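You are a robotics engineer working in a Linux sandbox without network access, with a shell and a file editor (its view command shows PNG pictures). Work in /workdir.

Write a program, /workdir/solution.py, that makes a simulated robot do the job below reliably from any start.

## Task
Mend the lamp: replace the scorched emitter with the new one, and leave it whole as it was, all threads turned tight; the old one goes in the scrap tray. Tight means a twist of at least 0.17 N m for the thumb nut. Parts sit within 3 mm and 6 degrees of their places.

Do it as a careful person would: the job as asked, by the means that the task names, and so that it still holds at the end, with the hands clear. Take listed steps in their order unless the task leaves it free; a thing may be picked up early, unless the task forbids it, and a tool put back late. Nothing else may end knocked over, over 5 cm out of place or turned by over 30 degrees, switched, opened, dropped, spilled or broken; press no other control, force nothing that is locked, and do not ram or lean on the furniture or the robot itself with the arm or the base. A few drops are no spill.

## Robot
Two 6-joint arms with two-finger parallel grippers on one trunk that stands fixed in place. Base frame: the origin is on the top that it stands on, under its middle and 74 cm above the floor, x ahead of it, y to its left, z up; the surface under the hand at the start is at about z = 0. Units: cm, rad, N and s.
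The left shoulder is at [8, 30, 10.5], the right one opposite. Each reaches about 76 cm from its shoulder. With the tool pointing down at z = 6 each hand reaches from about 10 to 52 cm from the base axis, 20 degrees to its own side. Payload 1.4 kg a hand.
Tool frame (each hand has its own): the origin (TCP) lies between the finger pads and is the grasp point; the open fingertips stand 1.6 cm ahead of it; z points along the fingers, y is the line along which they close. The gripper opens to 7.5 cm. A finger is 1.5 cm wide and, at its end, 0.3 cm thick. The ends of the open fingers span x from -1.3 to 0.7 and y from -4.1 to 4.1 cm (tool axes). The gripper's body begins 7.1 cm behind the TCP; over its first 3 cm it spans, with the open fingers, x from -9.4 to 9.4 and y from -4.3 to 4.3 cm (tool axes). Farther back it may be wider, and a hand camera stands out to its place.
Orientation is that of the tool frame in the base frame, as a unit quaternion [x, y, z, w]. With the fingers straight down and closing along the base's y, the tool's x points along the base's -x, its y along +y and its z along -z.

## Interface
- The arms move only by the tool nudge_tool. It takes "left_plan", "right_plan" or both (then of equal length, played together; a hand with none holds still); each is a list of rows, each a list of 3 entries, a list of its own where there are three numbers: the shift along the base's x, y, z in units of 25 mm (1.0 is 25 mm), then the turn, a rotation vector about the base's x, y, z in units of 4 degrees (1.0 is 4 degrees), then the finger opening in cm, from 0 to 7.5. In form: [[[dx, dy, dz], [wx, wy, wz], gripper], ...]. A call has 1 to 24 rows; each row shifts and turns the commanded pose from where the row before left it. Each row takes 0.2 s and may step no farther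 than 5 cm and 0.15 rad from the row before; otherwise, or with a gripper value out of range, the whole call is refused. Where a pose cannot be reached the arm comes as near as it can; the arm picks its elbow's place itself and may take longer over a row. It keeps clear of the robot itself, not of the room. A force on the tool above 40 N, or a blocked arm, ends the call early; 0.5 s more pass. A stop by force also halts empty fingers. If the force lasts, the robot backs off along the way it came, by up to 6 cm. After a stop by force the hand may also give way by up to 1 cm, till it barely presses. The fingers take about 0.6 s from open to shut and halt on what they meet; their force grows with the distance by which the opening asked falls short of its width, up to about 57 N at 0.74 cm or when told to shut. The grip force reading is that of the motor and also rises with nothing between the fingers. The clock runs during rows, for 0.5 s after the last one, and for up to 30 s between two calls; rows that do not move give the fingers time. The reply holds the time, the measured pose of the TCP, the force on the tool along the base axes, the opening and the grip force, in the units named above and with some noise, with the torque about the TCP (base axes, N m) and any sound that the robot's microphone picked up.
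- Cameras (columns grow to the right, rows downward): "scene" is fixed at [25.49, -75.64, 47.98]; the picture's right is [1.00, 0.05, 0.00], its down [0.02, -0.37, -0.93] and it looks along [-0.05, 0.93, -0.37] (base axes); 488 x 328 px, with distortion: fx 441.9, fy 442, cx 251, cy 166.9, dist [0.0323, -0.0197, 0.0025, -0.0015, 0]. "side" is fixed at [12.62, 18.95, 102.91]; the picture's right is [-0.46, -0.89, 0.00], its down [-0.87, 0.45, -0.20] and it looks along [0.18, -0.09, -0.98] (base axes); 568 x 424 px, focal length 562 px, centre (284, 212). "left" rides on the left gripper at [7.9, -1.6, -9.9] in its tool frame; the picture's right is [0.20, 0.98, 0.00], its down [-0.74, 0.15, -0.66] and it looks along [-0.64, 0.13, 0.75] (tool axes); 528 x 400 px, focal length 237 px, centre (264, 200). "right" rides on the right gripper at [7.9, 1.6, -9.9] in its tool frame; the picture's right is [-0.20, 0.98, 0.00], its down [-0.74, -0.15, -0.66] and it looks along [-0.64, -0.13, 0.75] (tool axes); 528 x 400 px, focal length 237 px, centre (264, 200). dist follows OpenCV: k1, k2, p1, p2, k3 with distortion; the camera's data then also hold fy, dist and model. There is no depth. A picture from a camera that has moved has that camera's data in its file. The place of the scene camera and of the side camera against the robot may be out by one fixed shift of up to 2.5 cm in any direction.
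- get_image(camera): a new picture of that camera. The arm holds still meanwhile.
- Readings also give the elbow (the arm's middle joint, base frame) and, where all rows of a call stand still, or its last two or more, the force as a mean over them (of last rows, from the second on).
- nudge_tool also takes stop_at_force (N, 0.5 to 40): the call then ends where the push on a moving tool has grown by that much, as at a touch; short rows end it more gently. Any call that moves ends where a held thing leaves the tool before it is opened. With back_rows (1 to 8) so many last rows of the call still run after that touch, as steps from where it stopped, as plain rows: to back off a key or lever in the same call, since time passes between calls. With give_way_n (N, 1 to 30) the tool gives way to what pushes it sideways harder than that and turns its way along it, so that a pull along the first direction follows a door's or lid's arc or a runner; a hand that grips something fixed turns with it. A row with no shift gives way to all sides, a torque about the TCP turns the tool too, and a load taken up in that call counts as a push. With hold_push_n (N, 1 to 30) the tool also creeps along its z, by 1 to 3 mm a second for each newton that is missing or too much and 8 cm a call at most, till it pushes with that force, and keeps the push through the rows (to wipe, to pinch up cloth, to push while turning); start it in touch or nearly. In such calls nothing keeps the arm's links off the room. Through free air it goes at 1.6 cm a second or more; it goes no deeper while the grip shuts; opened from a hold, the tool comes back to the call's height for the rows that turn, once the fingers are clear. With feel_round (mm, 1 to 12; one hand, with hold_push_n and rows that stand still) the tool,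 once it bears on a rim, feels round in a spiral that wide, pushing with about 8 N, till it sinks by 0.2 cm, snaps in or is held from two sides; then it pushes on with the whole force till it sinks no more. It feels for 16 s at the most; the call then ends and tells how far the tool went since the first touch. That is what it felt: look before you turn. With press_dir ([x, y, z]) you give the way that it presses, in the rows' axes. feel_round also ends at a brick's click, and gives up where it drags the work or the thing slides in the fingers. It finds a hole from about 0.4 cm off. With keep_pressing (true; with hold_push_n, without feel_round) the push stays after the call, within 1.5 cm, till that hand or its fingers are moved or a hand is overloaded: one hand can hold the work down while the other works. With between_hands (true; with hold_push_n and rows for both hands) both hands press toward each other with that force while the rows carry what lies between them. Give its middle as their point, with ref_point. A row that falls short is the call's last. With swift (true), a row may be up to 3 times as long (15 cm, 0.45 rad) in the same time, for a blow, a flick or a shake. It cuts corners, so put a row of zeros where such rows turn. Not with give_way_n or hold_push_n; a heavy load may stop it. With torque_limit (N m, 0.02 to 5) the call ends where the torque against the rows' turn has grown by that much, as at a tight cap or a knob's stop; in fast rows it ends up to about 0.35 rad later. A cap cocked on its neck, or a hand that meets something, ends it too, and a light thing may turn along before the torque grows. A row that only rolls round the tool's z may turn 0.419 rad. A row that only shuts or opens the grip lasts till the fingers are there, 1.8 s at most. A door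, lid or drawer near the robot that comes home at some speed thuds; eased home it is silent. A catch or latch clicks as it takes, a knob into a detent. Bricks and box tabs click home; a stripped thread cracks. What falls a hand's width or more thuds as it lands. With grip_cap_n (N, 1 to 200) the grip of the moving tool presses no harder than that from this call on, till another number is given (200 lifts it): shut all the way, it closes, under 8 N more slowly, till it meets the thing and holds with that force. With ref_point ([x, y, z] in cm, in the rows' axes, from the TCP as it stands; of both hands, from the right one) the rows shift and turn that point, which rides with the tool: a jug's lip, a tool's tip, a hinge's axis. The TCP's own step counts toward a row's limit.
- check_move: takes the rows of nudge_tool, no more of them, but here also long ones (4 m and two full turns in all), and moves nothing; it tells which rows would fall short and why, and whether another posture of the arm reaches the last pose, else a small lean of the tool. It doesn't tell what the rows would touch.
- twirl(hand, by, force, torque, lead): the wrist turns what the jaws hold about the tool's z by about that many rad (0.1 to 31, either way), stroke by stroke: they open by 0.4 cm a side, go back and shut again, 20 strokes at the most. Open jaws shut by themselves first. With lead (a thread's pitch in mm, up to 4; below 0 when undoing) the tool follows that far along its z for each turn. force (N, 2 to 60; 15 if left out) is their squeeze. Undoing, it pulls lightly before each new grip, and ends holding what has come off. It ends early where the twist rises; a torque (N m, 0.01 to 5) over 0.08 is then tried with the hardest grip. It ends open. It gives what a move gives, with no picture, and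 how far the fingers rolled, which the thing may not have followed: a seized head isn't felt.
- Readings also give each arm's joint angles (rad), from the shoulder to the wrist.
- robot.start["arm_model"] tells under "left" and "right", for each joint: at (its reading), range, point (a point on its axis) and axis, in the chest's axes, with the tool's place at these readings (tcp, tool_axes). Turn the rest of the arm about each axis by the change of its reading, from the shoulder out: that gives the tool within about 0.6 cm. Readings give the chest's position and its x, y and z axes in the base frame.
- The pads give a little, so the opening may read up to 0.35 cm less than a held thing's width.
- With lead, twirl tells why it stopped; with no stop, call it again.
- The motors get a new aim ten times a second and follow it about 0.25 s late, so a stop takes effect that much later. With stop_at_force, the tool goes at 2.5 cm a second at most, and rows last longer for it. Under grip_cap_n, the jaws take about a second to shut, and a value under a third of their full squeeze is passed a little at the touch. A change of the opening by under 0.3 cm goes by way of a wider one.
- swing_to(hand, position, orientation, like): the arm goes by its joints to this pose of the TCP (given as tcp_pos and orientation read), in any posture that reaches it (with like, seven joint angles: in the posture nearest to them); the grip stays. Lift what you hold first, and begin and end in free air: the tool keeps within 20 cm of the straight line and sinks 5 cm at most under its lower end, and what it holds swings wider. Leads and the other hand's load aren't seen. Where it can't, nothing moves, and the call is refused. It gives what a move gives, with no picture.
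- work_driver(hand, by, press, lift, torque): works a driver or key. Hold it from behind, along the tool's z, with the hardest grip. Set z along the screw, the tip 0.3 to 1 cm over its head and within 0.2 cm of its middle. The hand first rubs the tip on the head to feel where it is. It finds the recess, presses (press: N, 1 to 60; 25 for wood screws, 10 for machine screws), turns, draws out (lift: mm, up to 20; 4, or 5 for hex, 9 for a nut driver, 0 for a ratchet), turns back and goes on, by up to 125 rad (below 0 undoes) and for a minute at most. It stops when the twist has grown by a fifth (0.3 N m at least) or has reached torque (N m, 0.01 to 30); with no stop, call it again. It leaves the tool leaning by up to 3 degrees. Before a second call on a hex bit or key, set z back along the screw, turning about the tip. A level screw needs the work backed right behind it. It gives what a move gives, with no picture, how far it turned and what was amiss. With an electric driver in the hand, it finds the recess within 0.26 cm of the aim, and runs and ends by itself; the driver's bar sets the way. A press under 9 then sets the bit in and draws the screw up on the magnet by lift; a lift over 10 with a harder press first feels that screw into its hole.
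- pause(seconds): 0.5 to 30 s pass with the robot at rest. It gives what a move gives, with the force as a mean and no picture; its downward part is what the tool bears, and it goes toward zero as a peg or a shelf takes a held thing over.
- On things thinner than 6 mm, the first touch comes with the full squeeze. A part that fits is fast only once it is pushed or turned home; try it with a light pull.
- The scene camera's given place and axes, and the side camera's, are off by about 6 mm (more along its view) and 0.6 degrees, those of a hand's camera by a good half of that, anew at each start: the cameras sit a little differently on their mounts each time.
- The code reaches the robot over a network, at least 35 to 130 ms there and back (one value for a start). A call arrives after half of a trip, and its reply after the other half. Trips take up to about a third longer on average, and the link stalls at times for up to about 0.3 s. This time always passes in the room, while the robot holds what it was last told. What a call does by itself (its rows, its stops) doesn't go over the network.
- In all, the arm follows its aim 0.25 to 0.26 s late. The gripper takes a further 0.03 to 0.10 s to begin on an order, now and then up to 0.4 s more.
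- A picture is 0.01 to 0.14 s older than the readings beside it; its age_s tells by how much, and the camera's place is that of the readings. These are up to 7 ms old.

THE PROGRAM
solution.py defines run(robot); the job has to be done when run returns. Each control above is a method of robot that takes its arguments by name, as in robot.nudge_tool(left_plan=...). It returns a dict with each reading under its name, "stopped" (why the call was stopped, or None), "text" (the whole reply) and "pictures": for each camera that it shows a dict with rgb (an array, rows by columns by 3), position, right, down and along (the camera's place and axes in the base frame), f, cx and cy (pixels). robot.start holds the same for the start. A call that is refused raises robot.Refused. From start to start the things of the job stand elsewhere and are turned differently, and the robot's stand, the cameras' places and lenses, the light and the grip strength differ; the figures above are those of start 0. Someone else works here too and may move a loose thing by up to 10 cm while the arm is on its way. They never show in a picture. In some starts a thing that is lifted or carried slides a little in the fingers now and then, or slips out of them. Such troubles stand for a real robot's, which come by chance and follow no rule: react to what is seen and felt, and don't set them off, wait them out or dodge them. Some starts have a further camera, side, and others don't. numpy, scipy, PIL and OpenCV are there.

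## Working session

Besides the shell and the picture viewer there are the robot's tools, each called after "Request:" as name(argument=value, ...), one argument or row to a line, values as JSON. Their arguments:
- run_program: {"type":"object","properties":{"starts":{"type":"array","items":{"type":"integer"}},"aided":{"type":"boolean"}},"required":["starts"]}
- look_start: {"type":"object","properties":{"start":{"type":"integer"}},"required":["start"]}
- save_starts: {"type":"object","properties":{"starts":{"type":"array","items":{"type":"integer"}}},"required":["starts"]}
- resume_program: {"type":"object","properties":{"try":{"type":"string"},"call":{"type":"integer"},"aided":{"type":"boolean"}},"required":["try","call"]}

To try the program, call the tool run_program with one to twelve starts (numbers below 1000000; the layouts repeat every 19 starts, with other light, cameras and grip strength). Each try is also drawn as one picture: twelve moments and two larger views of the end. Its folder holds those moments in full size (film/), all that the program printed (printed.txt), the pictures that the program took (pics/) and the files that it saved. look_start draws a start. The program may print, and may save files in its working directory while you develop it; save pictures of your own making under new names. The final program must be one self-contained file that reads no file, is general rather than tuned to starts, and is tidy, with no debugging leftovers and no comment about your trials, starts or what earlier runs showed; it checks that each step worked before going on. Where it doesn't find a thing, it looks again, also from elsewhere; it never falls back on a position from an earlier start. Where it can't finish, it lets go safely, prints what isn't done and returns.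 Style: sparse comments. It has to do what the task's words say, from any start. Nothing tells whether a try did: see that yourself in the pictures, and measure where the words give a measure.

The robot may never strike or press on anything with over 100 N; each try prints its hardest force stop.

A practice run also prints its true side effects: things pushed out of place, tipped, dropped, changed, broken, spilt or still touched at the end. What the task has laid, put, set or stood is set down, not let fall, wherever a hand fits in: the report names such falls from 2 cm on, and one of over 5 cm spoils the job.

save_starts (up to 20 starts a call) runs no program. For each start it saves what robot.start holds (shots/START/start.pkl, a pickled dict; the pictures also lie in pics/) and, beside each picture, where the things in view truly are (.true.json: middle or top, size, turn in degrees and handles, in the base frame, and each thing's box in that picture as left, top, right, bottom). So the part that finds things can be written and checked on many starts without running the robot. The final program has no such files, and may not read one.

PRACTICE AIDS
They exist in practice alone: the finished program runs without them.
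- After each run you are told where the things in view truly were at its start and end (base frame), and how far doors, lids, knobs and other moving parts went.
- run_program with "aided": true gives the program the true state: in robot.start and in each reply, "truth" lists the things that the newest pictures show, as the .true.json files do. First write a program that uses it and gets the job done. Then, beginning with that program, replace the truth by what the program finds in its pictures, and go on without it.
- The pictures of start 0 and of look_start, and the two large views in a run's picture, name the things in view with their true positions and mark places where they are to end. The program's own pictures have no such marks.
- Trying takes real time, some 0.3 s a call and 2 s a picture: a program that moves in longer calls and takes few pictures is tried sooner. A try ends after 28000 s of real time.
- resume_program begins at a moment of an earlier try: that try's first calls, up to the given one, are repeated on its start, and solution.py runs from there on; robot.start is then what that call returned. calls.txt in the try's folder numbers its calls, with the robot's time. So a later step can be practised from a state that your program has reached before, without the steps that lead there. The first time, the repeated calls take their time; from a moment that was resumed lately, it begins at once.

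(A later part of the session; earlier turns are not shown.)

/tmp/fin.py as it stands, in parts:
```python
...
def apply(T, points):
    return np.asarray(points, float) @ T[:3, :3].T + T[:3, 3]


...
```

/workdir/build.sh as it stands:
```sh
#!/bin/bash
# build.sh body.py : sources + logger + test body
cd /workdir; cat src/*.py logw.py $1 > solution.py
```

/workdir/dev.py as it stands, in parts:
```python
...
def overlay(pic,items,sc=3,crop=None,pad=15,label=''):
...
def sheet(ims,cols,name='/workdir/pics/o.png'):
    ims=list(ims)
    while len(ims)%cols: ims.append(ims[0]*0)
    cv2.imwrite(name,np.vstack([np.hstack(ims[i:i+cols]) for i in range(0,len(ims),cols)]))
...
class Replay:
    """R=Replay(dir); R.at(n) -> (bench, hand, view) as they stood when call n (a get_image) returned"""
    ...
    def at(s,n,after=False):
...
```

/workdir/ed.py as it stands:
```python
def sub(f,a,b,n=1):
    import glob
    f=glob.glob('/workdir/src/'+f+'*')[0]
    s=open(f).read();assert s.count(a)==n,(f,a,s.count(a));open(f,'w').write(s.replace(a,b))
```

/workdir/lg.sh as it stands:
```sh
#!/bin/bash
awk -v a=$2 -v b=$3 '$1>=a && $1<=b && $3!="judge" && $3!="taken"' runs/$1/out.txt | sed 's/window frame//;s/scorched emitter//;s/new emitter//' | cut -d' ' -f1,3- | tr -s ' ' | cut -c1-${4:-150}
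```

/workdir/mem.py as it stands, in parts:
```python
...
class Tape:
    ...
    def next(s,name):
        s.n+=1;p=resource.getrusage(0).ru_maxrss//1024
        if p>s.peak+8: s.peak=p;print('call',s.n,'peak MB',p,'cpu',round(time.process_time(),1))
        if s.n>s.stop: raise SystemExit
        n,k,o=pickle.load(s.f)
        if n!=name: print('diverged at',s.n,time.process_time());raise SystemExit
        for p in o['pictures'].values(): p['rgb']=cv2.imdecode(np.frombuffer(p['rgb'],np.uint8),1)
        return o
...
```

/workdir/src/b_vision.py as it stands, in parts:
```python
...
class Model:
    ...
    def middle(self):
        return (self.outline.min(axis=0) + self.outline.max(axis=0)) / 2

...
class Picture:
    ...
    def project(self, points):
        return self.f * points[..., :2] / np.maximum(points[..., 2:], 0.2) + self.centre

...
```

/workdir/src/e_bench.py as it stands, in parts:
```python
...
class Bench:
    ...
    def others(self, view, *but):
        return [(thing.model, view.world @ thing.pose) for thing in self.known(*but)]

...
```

Request:
run_program(
  starts=[400,401,402,403,404,405,406,407,408,409],
)

```text
start 400: the program ran to its end; ended at 781 s after 425 calls; force stops 0; side effects: none; picture: runs/036_start400/film.png
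truly, at the start (base frame, cm): new emitter middle [34.2, -22.4, 0.6], turned 10.0 degrees; window frame middle [33.8, -10.5, 6.7], turned -90.0 degrees; thumb nut middle [33.8, -7.1, 7.9], turned -90.0 degrees; thumb nut middle [33.8, -13.9, 7.9], turned -90.0 degrees; scorched emitter middle [33.8, -10.5, 5.6], turned -90.0 degrees; lamp scrap top [33.6, -35.7, 0.4], turned -64.0 degrees; scrap tray middle [33.6, -35.7, 1.5], turned -64.0 degrees; leaflet middle [55.6, -2.7, 13.3], turned -73.0 degrees; tip board middle [40.8, -69.5, 0.9], turned -90.0 degrees
truly, at the end (base frame, cm): new emitter middle [33.8, -10.5, 5.6], turned 90.0 degrees; window frame middle [33.8, -10.5, 6.7], turned -89.0 degrees; scorched emitter middle [33.5, -35.9, 1.0], turned -106.0 degrees; lamp scrap top [33.6, -35.7, 0.4], turned -64.0 degrees; scrap tray middle [33.6, -35.7, 1.5], turned -64.0 degrees; check valve middle [30.8, -64.5, 1.5], turned -90.0 degrees; check valve middle [31.4, -69.5, 1.5], turned -90.0 degrees; tip board middle [40.8, -69.5, 0.9], turned -90.0 degrees; check valve middle [30.8, -74.5, 1.5], turned -90.0 degrees
The lamp is mended.

start 401: the program ran to its end; ended at 780 s after 415 calls; force stops 0; side effects: none; picture: runs/036_start401/film.png
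truly, at the start (base frame, cm): new emitter middle [29.1, 5.1, 0.6], turned 160.0 degrees; window frame middle [28.8, -5.5, 6.7], turned -90.0 degrees; thumb nut middle [28.8, -2.1, 7.9], turned -90.0 degrees; thumb nut middle [28.8, -8.9, 7.9], turned -90.0 degrees; scorched emitter middle [28.8, -5.5, 5.6], turned -90.0 degrees; lamp scrap top [35.4, -24.6, 0.4], turned -7.0 degrees; scrap tray middle [35.4, -24.6, 1.5], turned -7.0 degrees; leaflet middle [54.6, 6.9, 13.3], turned -79.0 degrees; tip board middle [35.8, -64.5, 0.9], turned -90.0 degrees; check valve middle [26.4, -64.5, 1.5], turned -90.0 degrees; check valve middle [25.8, -69.5, 1.5], turned -90.0 degrees
truly, at the end (base frame, cm): new emitter middle [28.8, -5.5, 5.6], turned -90.0 degrees; window frame middle [28.8, -5.5, 6.7], turned -89.0 degrees; thumb nut middle [28.8, -2.1, 7.9], turned 82.0 degrees; thumb nut middle [28.8, -8.9, 7.9], turned 110.0 degrees; scorched emitter middle [35.2, -24.4, 1.0], turned -101.0 degrees; lamp scrap top [35.4, -24.6, 0.4], turned -7.0 degrees; scrap tray middle [35.4, -24.6, 1.5], turned -7.0 degrees; check valve middle [25.8, -59.5, 1.5], turned -90.0 degrees; check valve middle [26.4, -64.5, 1.5], turned -90.0 degrees; dosing tip middle [35.8, -64.5, 2.6], turned -90.0 degrees; tip board middle [35.8, -64.5, 0.9], turned -90.0 degrees; check valve middle [25.8, -69.5, 1.5], turned -90.0 degrees; leaflet middle [54.6, 6.9, 13.3], turned -79.0 degrees
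The lamp is mended.

start 402: the program ran to its end; ended at 774 s after 428 calls; force stops 0; side effects: none; picture: runs/036_start402/film.png
truly, at the start (base frame, cm): new emitter middle [13.8, -13.4, 0.6], turned 50.0 degrees; window frame middle [28.8, -5.5, 6.7], turned -90.0 degrees; thumb nut middle [28.8, -2.1, 7.9], turned -90.0 degrees; thumb nut middle [28.8, -8.9, 7.9], turned -90.0 degrees; scorched emitter middle [28.8, -5.5, 5.6], turned -90.0 degrees; lamp scrap top [36.3, -19.2, 0.4], turned 24.0 degrees; scrap tray middle [36.3, -19.2, 1.5], turned 24.0 degrees; leaflet middle [59.7, -5.3, 13.3], turned -94.0 degrees
truly, at the end (base frame, cm): new emitter middle [28.8, -5.5, 5.6], turned 90.0 degrees; window frame middle [28.8, -5.5, 6.7], turned -89.0 degrees; thumb nut middle [28.8, -2.1, 7.9], turned 83.0 degrees; thumb nut middle [28.8, -8.9, 7.9], turned 114.0 degrees; scorched emitter middle [36.2, -19.4, 1.0], turned -92.0 degrees; lamp scrap top [36.3, -19.2, 0.4], turned 24.0 degrees; check valve middle [25.8, -59.5, 1.5], turned -90.0 degrees; scrap tray middle [36.3, -19.2, 1.5], turned 24.0 degrees; check valve middle [26.4, -64.5, 1.5], turned -90.0 degrees; tip board middle [35.8, -64.5, 0.9], turned -90.0 degrees; check valve middle [25.8, -69.5, 1.5], turned -90.0 degrees
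The lamp is mended.

start 403: the program ran to its end; ended at 804 s after 422 calls; force stops 0; side effects: none; picture: runs/036_start403/film.png
truly, at the start (base frame, cm): new emitter middle [24.4, 18.5, 0.6], turned 164.0 degrees; window frame middle [33.8, 19.5, 6.7], turned -90.0 degrees; thumb nut middle [33.8, 22.9, 7.9], turned -90.0 degrees; thumb nut middle [33.8, 16.1, 7.9], turned -90.0 degrees; scorched emitter middle [33.8, 19.5, 5.6], turned -90.0 degrees; lamp scrap top [34.8, -9.5, 0.4], turned -90.0 degrees; dosing tip middle [40.8, -35.3, 2.6], turned -90.0 degrees; dosing tip middle [40.8, -39.5, 2.6], turned -90.0 degrees; check valve middle [30.8, -34.5, 1.5], turned -90.0 degrees; tip board middle [40.8, -39.5, 0.9], turned -90.0 degrees; leaflet middle [55.3, 33.4, 13.3], turned -99.0 degrees; check valve middle [31.4, -39.5, 1.5], turned -90.0 degrees; dosing tip middle [40.8, -43.7, 2.6], turned -90.0 degrees; check valve middle [30.8, -44.5, 1.5], turned -90.0 degrees; scrap tray middle [34.8, -9.5, 1.5], turned -90.0 degrees; leaflet middle [62.7, -62.5, 13.3], turned -90.0 degrees
truly, at the end (base frame, cm): new emitter middle [33.8, 19.5, 5.6], turned 90.0 degrees; window frame middle [33.8, 19.5, 6.7], turned -90.0 degrees; thumb nut middle [33.8, 22.9, 7.9], turned 93.0 degrees; thumb nut middle [33.8, 16.1, 7.9], turned 68.0 degrees; scorched emitter middle [32.4, -8.8, 1.0], turned -158.0 degrees; lamp scrap top [34.8, -9.5, 0.4], turned -90.0 degrees; check valve middle [31.4, -39.5, 1.5], turned -90.0 degrees; check valve middle [30.8, -44.5, 1.5], turned -90.0 degrees; check valve middle [30.8, -34.5, 1.5], turned -90.0 degrees; dosing tip middle [40.8, -39.5, 2.6], turned -90.0 degrees; dosing tip middle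 [40.8, -43.7, 2.6], turned -90.0 degrees; dosing tip middle [40.8, -35.3, 2.6], turned -90.0 degrees; tip board middle [40.8, -39.5, 0.9], turned -90.0 degrees; leaflet middle [55.3, 33.4, 13.3], turned -99.0 degrees; scrap tray middle [34.8, -9.5, 1.5], turned -90.0 degrees; leaflet middle [62.7, -62.5, 13.3], turned -90.0 degrees
The lamp is mended.

start 404: the program ran to its end; ended at 796 s after 422 calls; force stops 0; side effects: none; picture: runs/036_start404/film.png
truly, at the start (base frame, cm): new emitter middle [18.1, -2.8, 0.6], turned 142.0 degrees; window frame middle [28.8, -5.5, 6.7], turned -90.0 degrees; thumb nut middle [28.8, -2.1, 7.9], turned -90.0 degrees; thumb nut middle [28.8, -8.9, 7.9], turned -90.0 degrees; scorched emitter middle [28.8, -5.5, 5.6], turned -90.0 degrees; lamp scrap top [32.8, -22.8, 0.4], turned -99.0 degrees; scrap tray middle [32.8, -22.8, 1.5], turned -99.0 degrees; leaflet middle [57.0, -7.2, 13.3], turned -77.0 degrees
truly, at the end (base frame, cm): new emitter middle [28.8, -5.5, 5.6], turned -90.0 degrees; window frame middle [28.8, -5.4, 6.7], turned -89.0 degrees; thumb nut middle [28.8, -2.1, 7.9], turned 99.0 degrees; scorched emitter middle [32.5, -22.9, 1.0], turned -96.0 degrees; lamp scrap top [32.8, -22.8, 0.4], turned -99.0 degrees; scrap tray middle [32.8, -22.8, 1.5], turned -99.0 degrees; check valve middle [25.8, -59.5, 1.5], turned -90.0 degrees; check valve middle [26.4, -64.5, 1.5], turned -90.0 degrees; tip board middle [35.8, -64.5, 0.9], turned -90.0 degrees; check valve middle [25.8, -69.5, 1.5], turned -90.0 degrees; leaflet middle [57.0, -7.2, 13.3], turned -77.0 degrees
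The lamp is mended.

start 405: the program ran to its end; ended at 815 s after 436 calls; force stops 0; side effects: none; picture: runs/036_start405/film.png
truly, at the start (base frame, cm): new emitter middle [20.3, 7.8, 0.6], turned 89.0 degrees; window frame middle [33.8, 19.5, 6.7], turned -90.0 degrees; thumb nut middle [33.8, 22.9, 7.9], turned -90.0 degrees; thumb nut middle [33.8, 16.1, 7.9], turned -90.0 degrees; scorched emitter middle [33.8, 19.5, 5.6], turned -90.0 degrees; lamp scrap top [34.8, -9.5, 0.4], turned -90.0 degrees; dosing tip middle [40.8, -35.3, 2.6], turned -90.0 degrees; dosing tip middle [40.8, -39.5, 2.6], turned -90.0 degrees; check valve middle [30.8, -34.5, 1.5], turned -90.0 degrees; tip board middle [40.8, -39.5, 0.9], turned -90.0 degrees; check valve middle [31.4, -39.5, 1.5], turned -90.0 degrees; dosing tip middle [40.8, -43.7, 2.6], turned -90.0 degrees; check valve middle [30.8, -44.5, 1.5], turned -90.0 degrees; scrap tray middle [34.8, -9.5, 1.5], turned -90.0 degrees; leaflet middle [62.1, 6.9, 13.3], turned -74.0 degrees; leaflet middle [62.7, -62.5, 13.3], turned -90.0 degrees
truly, at the end (base frame, cm): window frame middle [33.8, 19.5, 6.7], turned -90.0 degrees; thumb nut middle [33.8, 22.9, 7.9], turned 100.0 degrees; thumb nut middle [33.8, 16.1, 7.9], turned 157.0 degrees; scorched emitter middle [34.4, -9.2, 1.0], turned -87.0 degrees; lamp scrap top [34.8, -9.5, 0.4], turned -90.0 degrees; check valve middle [31.4, -39.5, 1.5], turned -90.0 degrees; check valve middle [30.8, -44.5, 1.5], turned -90.0 degrees; check valve middle [30.8, -34.5, 1.5], turned -90.0 degrees; dosing tip middle [40.8, -39.5, 2.6], turned -90.0 degrees; dosing tip middle [40.8, -43.7, 2.6], turned -90.0 degrees; dosing tip middle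 [40.8, -35.3, 2.6], turned -90.0 degrees; tip board middle [40.8, -39.5, 0.9], turned -90.0 degrees; scrap tray middle [34.8, -9.5, 1.5], turned -90.0 degrees; leaflet middle [62.7, -62.5, 13.3], turned -90.0 degrees
The lamp is mended.

start 406: the program ran to its end; ended at 786 s after 414 calls; force stops 0; side effects: none; picture: runs/036_start406/film.png
truly, at the start (base frame, cm): new emitter middle [20.3, -13.7, 0.6], turned 155.0 degrees; window frame middle [28.8, -5.5, 6.7], turned -90.0 degrees; thumb nut middle [28.8, -2.1, 7.9], turned -90.0 degrees; thumb nut middle [28.8, -8.9, 7.9], turned -90.0 degrees; scorched emitter middle [28.8, -5.5, 5.6], turned -90.0 degrees; lamp scrap top [30.9, -28.0, 0.4], turned -153.0 degrees; scrap tray middle [30.9, -28.0, 1.5], turned -153.0 degrees; leaflet middle [59.7, -13.1, 13.3], turned -91.0 degrees; dosing tip middle [35.8, -60.3, 2.6], turned -90.0 degrees; check valve middle [25.8, -59.5, 1.5], turned -90.0 degrees; dosing tip middle [35.8, -64.5, 2.6], turned -90.0 degrees; tip board middle [35.8, -64.5, 0.9], turned -90.0 degrees
truly, at the end (base frame, cm): new emitter middle [28.8, -5.5, 5.6], turned -90.0 degrees; window frame middle [28.8, -5.4, 6.7], turned -89.0 degrees; thumb nut middle [28.8, -2.1, 7.9], turned 100.0 degrees; thumb nut middle [28.8, -8.9, 7.9], turned 115.0 degrees; scorched emitter middle [30.8, -27.8, 1.0], turned -90.0 degrees; lamp scrap top [30.9, -28.0, 0.4], turned -153.0 degrees; scrap tray middle [30.9, -28.0, 1.5], turned -153.0 degrees; check valve middle [25.8, -59.5, 1.5], turned -90.0 degrees; dosing tip middle [35.8, -60.3, 2.6], turned -90.0 degrees; check valve middle [26.4, -64.5, 1.5], turned -90.0 degrees; dosing tip middle [35.8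, -64.5, 2.6], turned -90.0 degrees; tip board middle [35.8, -64.5, 0.9], turned -90.0 degrees; check valve middle [25.8, -69.5, 1.5], turned -90.0 degrees; leaflet middle [59.7, -13.1, 13.3], turned -91.0 degrees
The lamp is mended.

start 407: the program ran to its end; ended at 795 s after 439 calls; force stops 0; side effects: none; picture: runs/036_start407/film.png
truly, at the start (base frame, cm): new emitter middle [18.5, 13.6, 0.6], turned 22.0 degrees; window frame middle [33.8, 19.5, 6.7], turned -90.0 degrees; thumb nut middle [33.8, 22.9, 7.9], turned -90.0 degrees; thumb nut middle [33.8, 16.1, 7.9], turned -90.0 degrees; scorched emitter middle [33.8, 19.5, 5.6], turned -90.0 degrees; lamp scrap top [34.8, -9.5, 0.4], turned -90.0 degrees; dosing tip middle [40.8, -35.3, 2.6], turned -90.0 degrees; dosing tip middle [40.8, -39.5, 2.6], turned -90.0 degrees; check valve middle [30.8, -34.5, 1.5], turned -90.0 degrees; tip board middle [40.8, -39.5, 0.9], turned -90.0 degrees; leaflet middle [55.9, 22.2, 13.3], turned -84.0 degrees; check valve middle [31.4, -39.5, 1.5], turned -90.0 degrees; dosing tip middle [40.8, -43.7, 2.6], turned -90.0 degrees; check valve middle [30.8, -44.5, 1.5], turned -90.0 degrees; scrap tray middle [34.8, -9.5, 1.5], turned -90.0 degrees; leaflet middle [62.7, -62.5, 13.3], turned -90.0 degrees
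truly, at the end (base frame, cm): new emitter middle [33.8, 19.5, 5.6], turned -90.0 degrees; window frame middle [33.8, 19.5, 6.7], turned -90.0 degrees; thumb nut middle [33.8, 22.9, 7.9], turned 104.0 degrees; thumb nut middle [33.8, 16.1, 7.9], turned 118.0 degrees; scorched emitter middle [33.8, -8.7, 1.0], turned -157.0 degrees; lamp scrap top [34.8, -9.5, 0.4], turned -90.0 degrees; check valve middle [31.4, -39.5, 1.5], turned -90.0 degrees; check valve middle [30.8, -44.5, 1.5], turned -90.0 degrees; check valve middle [30.8, -34.5, 1.5], turned -90.0 degrees; dosing tip middle [40.8, -39.5, 2.6], turned -90.0 degrees; dosing tip middle [40.8, -43.7, 2.6], turned -90.0 degrees; dosing tip middle [40.8, -35.3, 2.6], turned -90.0 degrees; tip board middle [40.8, -39.5, 0.9], turned -90.0 degrees; scrap tray middle [34.8, -9.5, 1.5], turned -90.0 degrees; leaflet middle [55.9, 22.2, 13.3], turned -84.0 degrees; leaflet middle [62.7, -62.5, 13.3], turned -90.0 degrees
The lamp is mended.

start 408: the program ran to its end; ended at 903 s after 501 calls; force stops 0; side effects: none; picture: runs/036_start408/film.png
truly, at the start (base frame, cm): new emitter middle [40.6, -4.9, 0.6], turned -85.0 degrees; window frame middle [28.8, -5.5, 6.7], turned -90.0 degrees; thumb nut middle [28.8, -2.1, 7.9], turned -90.0 degrees; thumb nut middle [28.8, -8.9, 7.9], turned -90.0 degrees; scorched emitter middle [28.8, -5.5, 5.6], turned -90.0 degrees; lamp scrap top [24.3, -24.6, 0.4], turned -6.0 degrees; scrap tray middle [24.3, -24.6, 1.5], turned -6.0 degrees; leaflet middle [58.0, -11.1, 13.3], turned -85.0 degrees; tip board middle [35.8, -64.5, 0.9], turned -90.0 degrees; check valve middle [26.4, -64.5, 1.5], turned -90.0 degrees; check valve middle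 [25.8, -69.5, 1.5], turned -90.0 degrees
truly, at the end (base frame, cm): new emitter middle [28.8, -5.5, 5.6], turned -90.0 degrees; window frame middle [28.8, -5.5, 6.7], turned -89.0 degrees; thumb nut middle [28.8, -2.1, 7.9], turned 86.0 degrees; thumb nut middle [28.8, -8.9, 7.9], turned 112.0 degrees; scorched emitter middle [24.2, -24.7, 1.0], turned -94.0 degrees; lamp scrap top [24.3, -24.6, 0.4], turned -7.0 degrees; scrap tray middle [24.3, -24.6, 1.5], turned -7.0 degrees; check valve middle [25.8, -59.5, 1.5], turned -90.0 degrees; check valve middle [26.4, -64.5, 1.5], turned -90.0 degrees; tip board middle [35.8, -64.5, 0.9], turned -90.0 degrees; check valve middle [25.8, -69.5, 1.5], turned -90.0 degrees; leaflet middle [58.0, -11.1, 13.3], turned -85.0 degrees
The lamp is mended.

start 409: the program ran to its end; ended at 817 s after 420 calls; force stops 0; side effects: none; picture: runs/036_start409/film.png
truly, at the start (base frame, cm): new emitter middle [18.1, -0.6, 0.6], turned 56.0 degrees; window frame middle [28.8, -5.5, 6.7], turned -90.0 degrees; thumb nut middle [28.8, -2.1, 7.9], turned -90.0 degrees; thumb nut middle [28.8, -8.9, 7.9], turned -90.0 degrees; scorched emitter middle [28.8, -5.5, 5.6], turned -90.0 degrees; lamp scrap top [23.1, -20.2, 0.4], turned -175.0 degrees; scrap tray middle [23.1, -20.2, 1.5], turned -175.0 degrees; leaflet middle [58.1, 4.6, 13.3], turned -95.0 degrees; dosing tip middle [35.8, -60.3, 2.6], turned -90.0 degrees; check valve middle [25.8, -59.5, 1.5], turned -90.0 degrees; tip board middle [35.8, -64.5, 0.9], turned -90.0 degrees; check valve middle [26.4, -64.5, 1.5], turned -90.0 degrees
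truly, at the end (base frame, cm): new emitter middle [28.8, -5.5, 5.6], turned 90.0 degrees; window frame middle [28.8, -5.5, 6.7], turned -90.0 degrees; thumb nut middle [28.8, -2.1, 7.9], turned 71.0 degrees; thumb nut middle [28.8, -8.9, 7.9], turned 73.0 degrees; scorched emitter middle [22.9, -20.3, 1.0], turned -102.0 degrees; lamp scrap top [23.1, -20.2, 0.4], turned -175.0 degrees; scrap tray middle [23.1, -20.2, 1.5], turned -175.0 degrees; check valve middle [25.8, -59.5, 1.5], turned -90.0 degrees; dosing tip middle [35.8, -60.3, 2.6], turned -90.0 degrees; check valve middle [26.4, -64.5, 1.5], turned -90.0 degrees; tip board middle [35.8, -64.5, 0.9], turned -90.0 degrees; check valve middle [25.8, -69.5, 1.5], turned -90.0 degrees
The lamp is mended.
```

View /workdir/runs/036_start400/film.png

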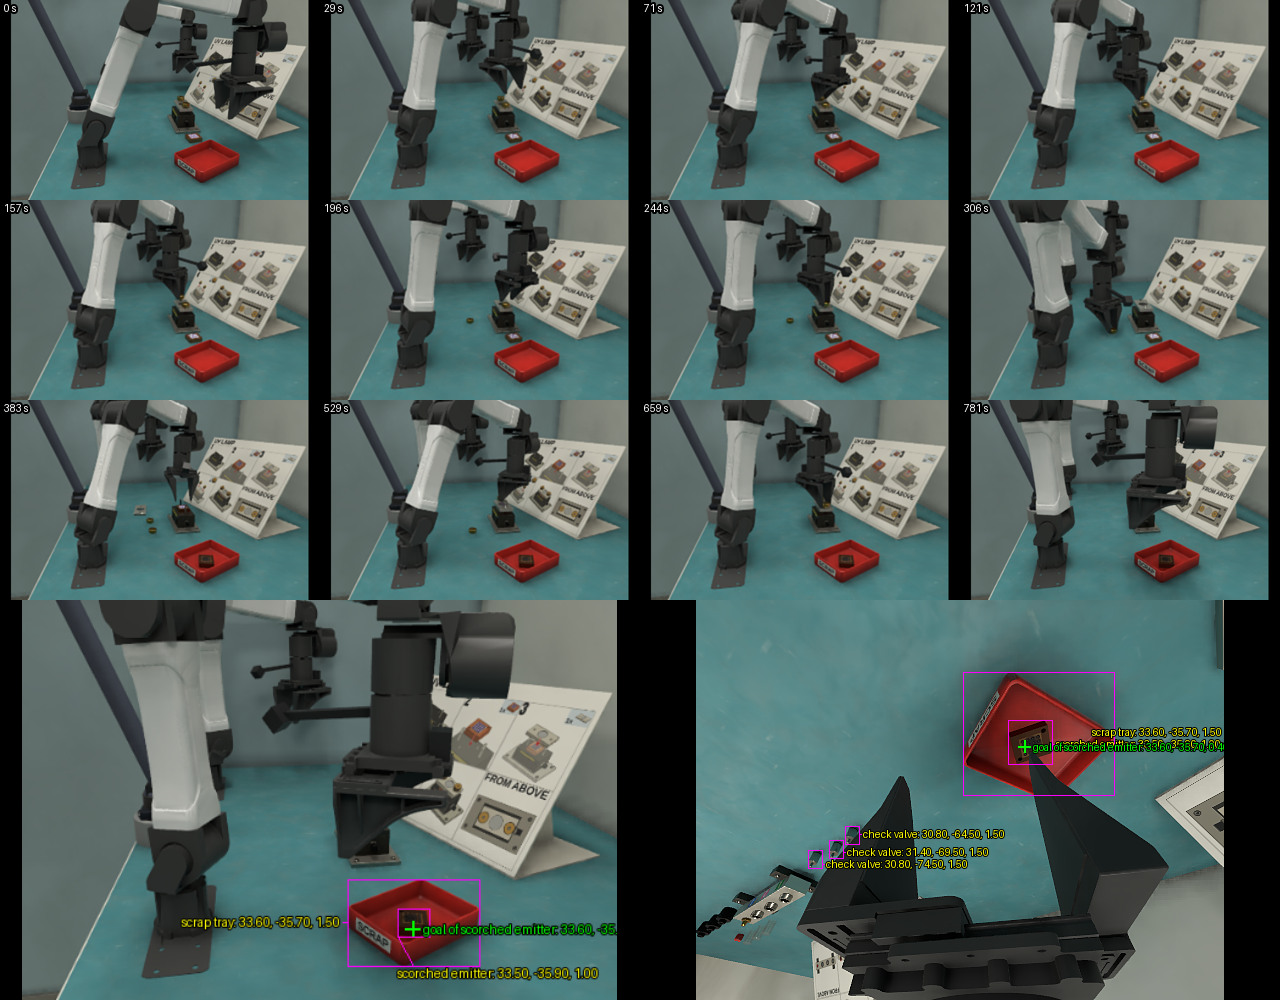

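```bash
cd /workdir && grep -h -c . runs/036*/out.txt | tr '\n' ' '; grep -E 'TROUBLE|FOUND|SAYS|cpu' runs/036*/out.txt | cut -c9-170 | head -50; for r in 400 404 405; do tail -12 runs/036_start$r/out.txt | grep -E 'nut|seated' | grep -v judge | cut -c1-120; done; cat show.py
```

```text
540 534 547 510 538 567 518 527 647 527 _start400/out.txt:277 542 SAYS ["right hand out of reach, approached as far as the arm can: row 10 (row 10: the arm would meet the robot's body; short by 1.1 cm a
_start400/out.txt:278 543 TROUBLE the arm fell short
_start400/out.txt:cpu 66.858229274
_start401/out.txt:cpu 65.218634996
_start402/out.txt:cpu 66.849734793
_start403/out.txt:cpu 65.199128762
_start404/out.txt:cpu 66.109585877
_start405/out.txt:283 558 TROUBLE the thumb nut slipped out
_start405/out.txt:284 559 SAYS ['stopped in row 2 (left hand): the held thing left the tool; the commanded pose is now the measured one']
_start405/out.txt:285 560 TROUBLE stopped in row 2 (left hand): the held thing left the tool; the commanded pose is now the measured one
_start405/out.txt:289 567 FOUND thumb nut [23.9  18.09 -0.03] -65 0
_start405/out.txt:cpu 73.51955864
_start406/out.txt:cpu 65.019357235
_start407/out.txt:cpu 66.722822077
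_start408/out.txt:139 323 SAYS ['stopped in row 10 (right hand): the held thing left the tool; the commanded pose is now the measured one']
_start408/out.txt:140 324 TROUBLE the window frame slipped out
_start408/out.txt:144 336 FOUND window frame [ 39.26 -13.44  -0.02] 29 0
_start408/out.txt:199 410 SAYS glass -0.07832515
_start408/out.txt:247 480 SAYS ['stopped in row 8 (right hand): the held thing left the tool; the commanded pose is now the measured one']
_start408/out.txt:248 481 TROUBLE the window frame slipped out
_start408/out.txt:252 492 FOUND window frame [ 37.8  -35.91  -0.02] 174 0
_start408/out.txt:262 512 SAYS glass 0.0116928
_start408/out.txt:cpu 97.645721088
_start409/out.txt:191 410 FOUND window frame [ 42.83 -36.86  -0.02] -14 0
_start409/out.txt:cpu 67.511263429
420 773 nut -0.008 0.091 [ 4.03 -0.38 -3.98 -0.41 -0.16 38.67]
421 773 nut -0.009 0.099 [-2.57  1.45 -3.98 -0.42 -0.18 42.59]
417 788 nut -0.005 0.118 [ 4.24  0.08 -3.89 -0.18  0.35 35.2 ]
418 788 nut -0.007 0.174 [-2.61  0.56 -3.9  -0.21  0.33 43.23]
430 801 nut -0.004 0.083 [ 1.85 -2.79 -4.07 -0.09 -0.15 37.76]
431 801 nut -0.011 0.05 [-0.21  3.7  -4.07 -0.08 -0.14 37.87]
from dev import *
import sys
# show.py scale cols run:call[,call..] ...
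ims=[]
for a in sys.argv[3:]:
    run,calls=a.split(':');R=Replay(run)
    for n in map(int,calls.split(',')):
        n=min(R.shots,key=lambda s:abs(s-n));b,h,v=R.at(n,True)
        ims.append(overlay(v,[(t.model,v.world@t.pose,b.others(v,t)) for t in b.things if t.pose is not None],float(sys.argv[1]),label=f'{run} {n}'))
sheet(ims,int(sys.argv[2]))
```

```bash
cd /workdir && ./lg.sh 036_start400 268 290 190; for r in runs/036* runs/027* runs/028*; do awk '$3=="STEP"&&$4=="check"&&$6=="lamp"{f=1} f&&$3=="nut"{printf "%s ",$5}' $r/out.txt; done; echo; cat > y71.py <<'EOF'
from dev import *
ims=[]
for run,n in (('036_start400',420),('036_start404',418),('036_start405',430)):
    R=Replay(run);b,h,v=R.at(n,True)
    ims.append(overlay(v,[(t.model,v.world@t.pose,b.others(v,t)) for t in b.nuts],3,(170,130),label=f'{run} {n}'))
sheet(ims,3)
EOF
python3 y71.py
```

```text
268 turn -1.7 twist 0.06 gap 2.24 [1.9, 0.6, -0.1]
269 turn 1.7 twist 0.07 gap 3.66 [3.3, 1.7, 0.7]
270 lamp 0.77 279 [-0.05 0.08 0. 0.28 0.44 0.4 ]
270 nut 0.071 0.148 [-0.16 0.07 0.03 0.11 -0.25 0.12]
271 turn -1.19 twist 0.06 gap 2.28 [3.7, 1.2, -0.4]
273 STEP screw on the second thumb nut
274 grip thumb nut 0.1 1.4 [ 23.79 -16.2 1.79] 1.37 0.0
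277 SAYS ["right hand out of reach, approached as far as the arm can: row 10 (row 10: the arm would meet the robot's body; short by 1.1 cm and 0.087 rad)"]
278 TROUBLE the arm fell short
279 grip thumb nut 0.1 1.4 [ 17.65 -21.7 1.79] -0.2 0.0
283 at [-0.08 -0.06 0.11 0.16 0.16 -0.24]
284 closed 2.26 2.4599999999999973
286 held [ 0.15 -0.01 0.13] 0.4
288 lamp 0.76 331 [ 0.07 -0.09 -0.06 0.15 0.45 0.01]
288 miss [ 0.13 0.2 1.23 0.66 0.82 -0. ]
290 lamp 0.76 321 [ 0.07 -0.08 -0.01 0.25 0.5 -0.05]
290 miss [ 0.1 -0.31 0.13 -1.11 -0.54 -0.01]
0.091 0.099 0.045 0.072 0.116 0.165 0.075 0.067 0.118 0.174 0.083 0.05 0.073 0.115 0.105 0.08 0.073 0.125 0.088 0.121 0.075 0.098 0.082 0.058 0.073 0.119 0.092 0.076 0.055 0.033 0.089 0.111 0.082 0.113 0.095 0.07 0.086 0.14 0.088 0.13 0.115 0.071 0.09 0.15 0.056 0.089 0.094 0.13 
```

View /workdir/pics/o.png

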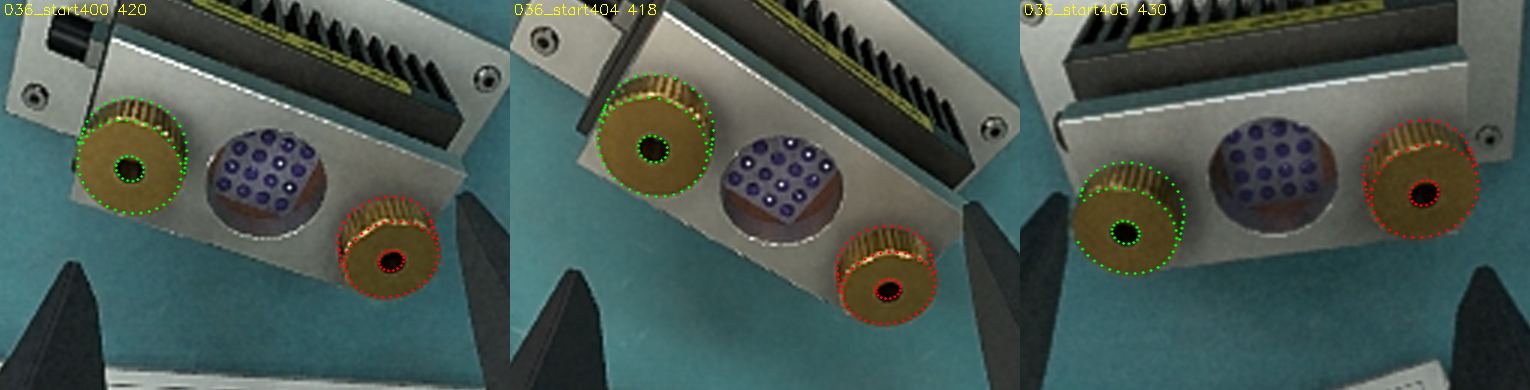

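```bash
cd /workdir && for r in runs/036*; do awk '$3=="STEP"{f=($4=="take")} f&&$3=="nut"{printf "%s ",$5;f=0}' $r/out.txt; done; echo; grep -h -A3 "grip new" runs/036_start40[13]/out.txt | cut -c1-100 | head -12; cat > y72.py <<'EOF'
from dev import *
ims=[]
for run in ('036_start401','036_start403','036_start406'):
    L=[l.split() for l in open(f'runs/{run}/out.txt')]
    for what,i in (('new',4),('scorched',3)):
        n=next(int(l[0]) for l in L if l[2:4]==['grip',what])+2
        R=Replay(run);n=min(R.shots,key=lambda s:abs(s-n));b,h,v=R.at(n,True)
        c=v.project(apply(v.world,b.things[i].middle())).astype(int)
        im=np.clip(v.rgb,0,255).astype(np.uint8)[...,::-1][max(c[1]-50,0):,max(c[0]-50,0):][:100,:100]
        ims.append(cv2.resize(im,None,fx=4,fy=4,interpolation=cv2.INTER_CUBIC))
sheet(ims[::2]+ims[1::2],3)
EOF
python3 y72.py
```

```text
0.03 0.072 0.034 0.067 0.042 0.038 0.061 0.095 0.037 0.035 0.075 0.097 0.032 0.021 0.079 0.085 0.054 0.021 0.025 0.039 
155 356 grip new emitter 0.12 0.7 [30.36  4.58  1.81] -0.36 0.0
157 362 judge new emitter True 0.78 0.95 0.99 0.0 0.0 72 [30.04  4.86  0.09] 0
157 362 judge new emitter True 0.32 0.89 0.92 0.0 0.04 3 [30.33  4.6  -0.53] 0
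159 364 judge new emitter True 0.76 0.95 1.0 0.0 0.0 69 [30.22  4.72  0.14] 0
--
160 370 grip new emitter 0.15 1.4 [25.26 18.34  1.84] -0.27 0.06
162 374 judge new emitter True 0.86 0.93 1.0 0.0 0.0 82 [25.36 18.39  0.01] 0
162 374 judge new emitter True 0.39 0.88 1.0 0.0 0.0 17 [25.26 18.4   0.13] 0
164 376 judge new emitter True 0.86 0.92 1.0 0.0 0.0 81 [25.37 18.36  0.  ] 0
```

View /workdir/pics/o.png

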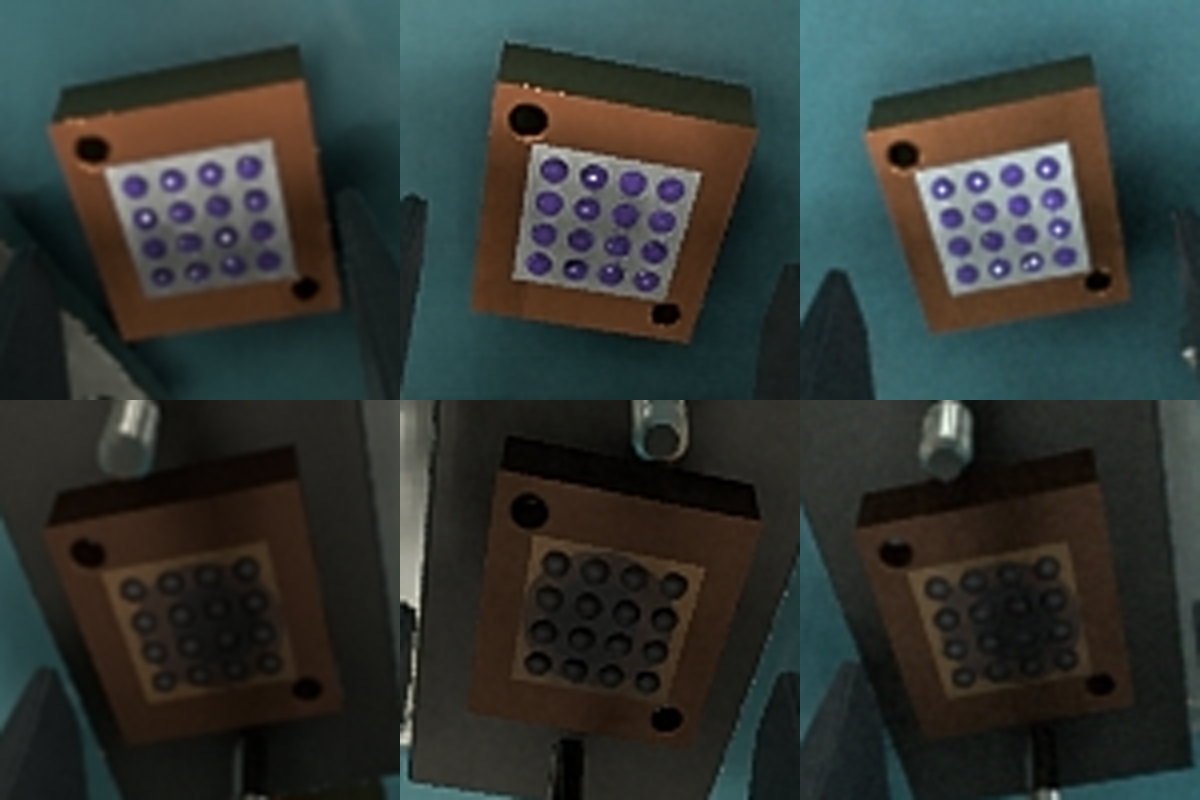

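```bash
cd /workdir && python3 - <<'EOF'
from ed import sub
sub('h_nuts',"if stud.height > 0.2:","if stud.height > 0.3:")
EOF
./build.sh /dev/null
```

```text
(no output)
```

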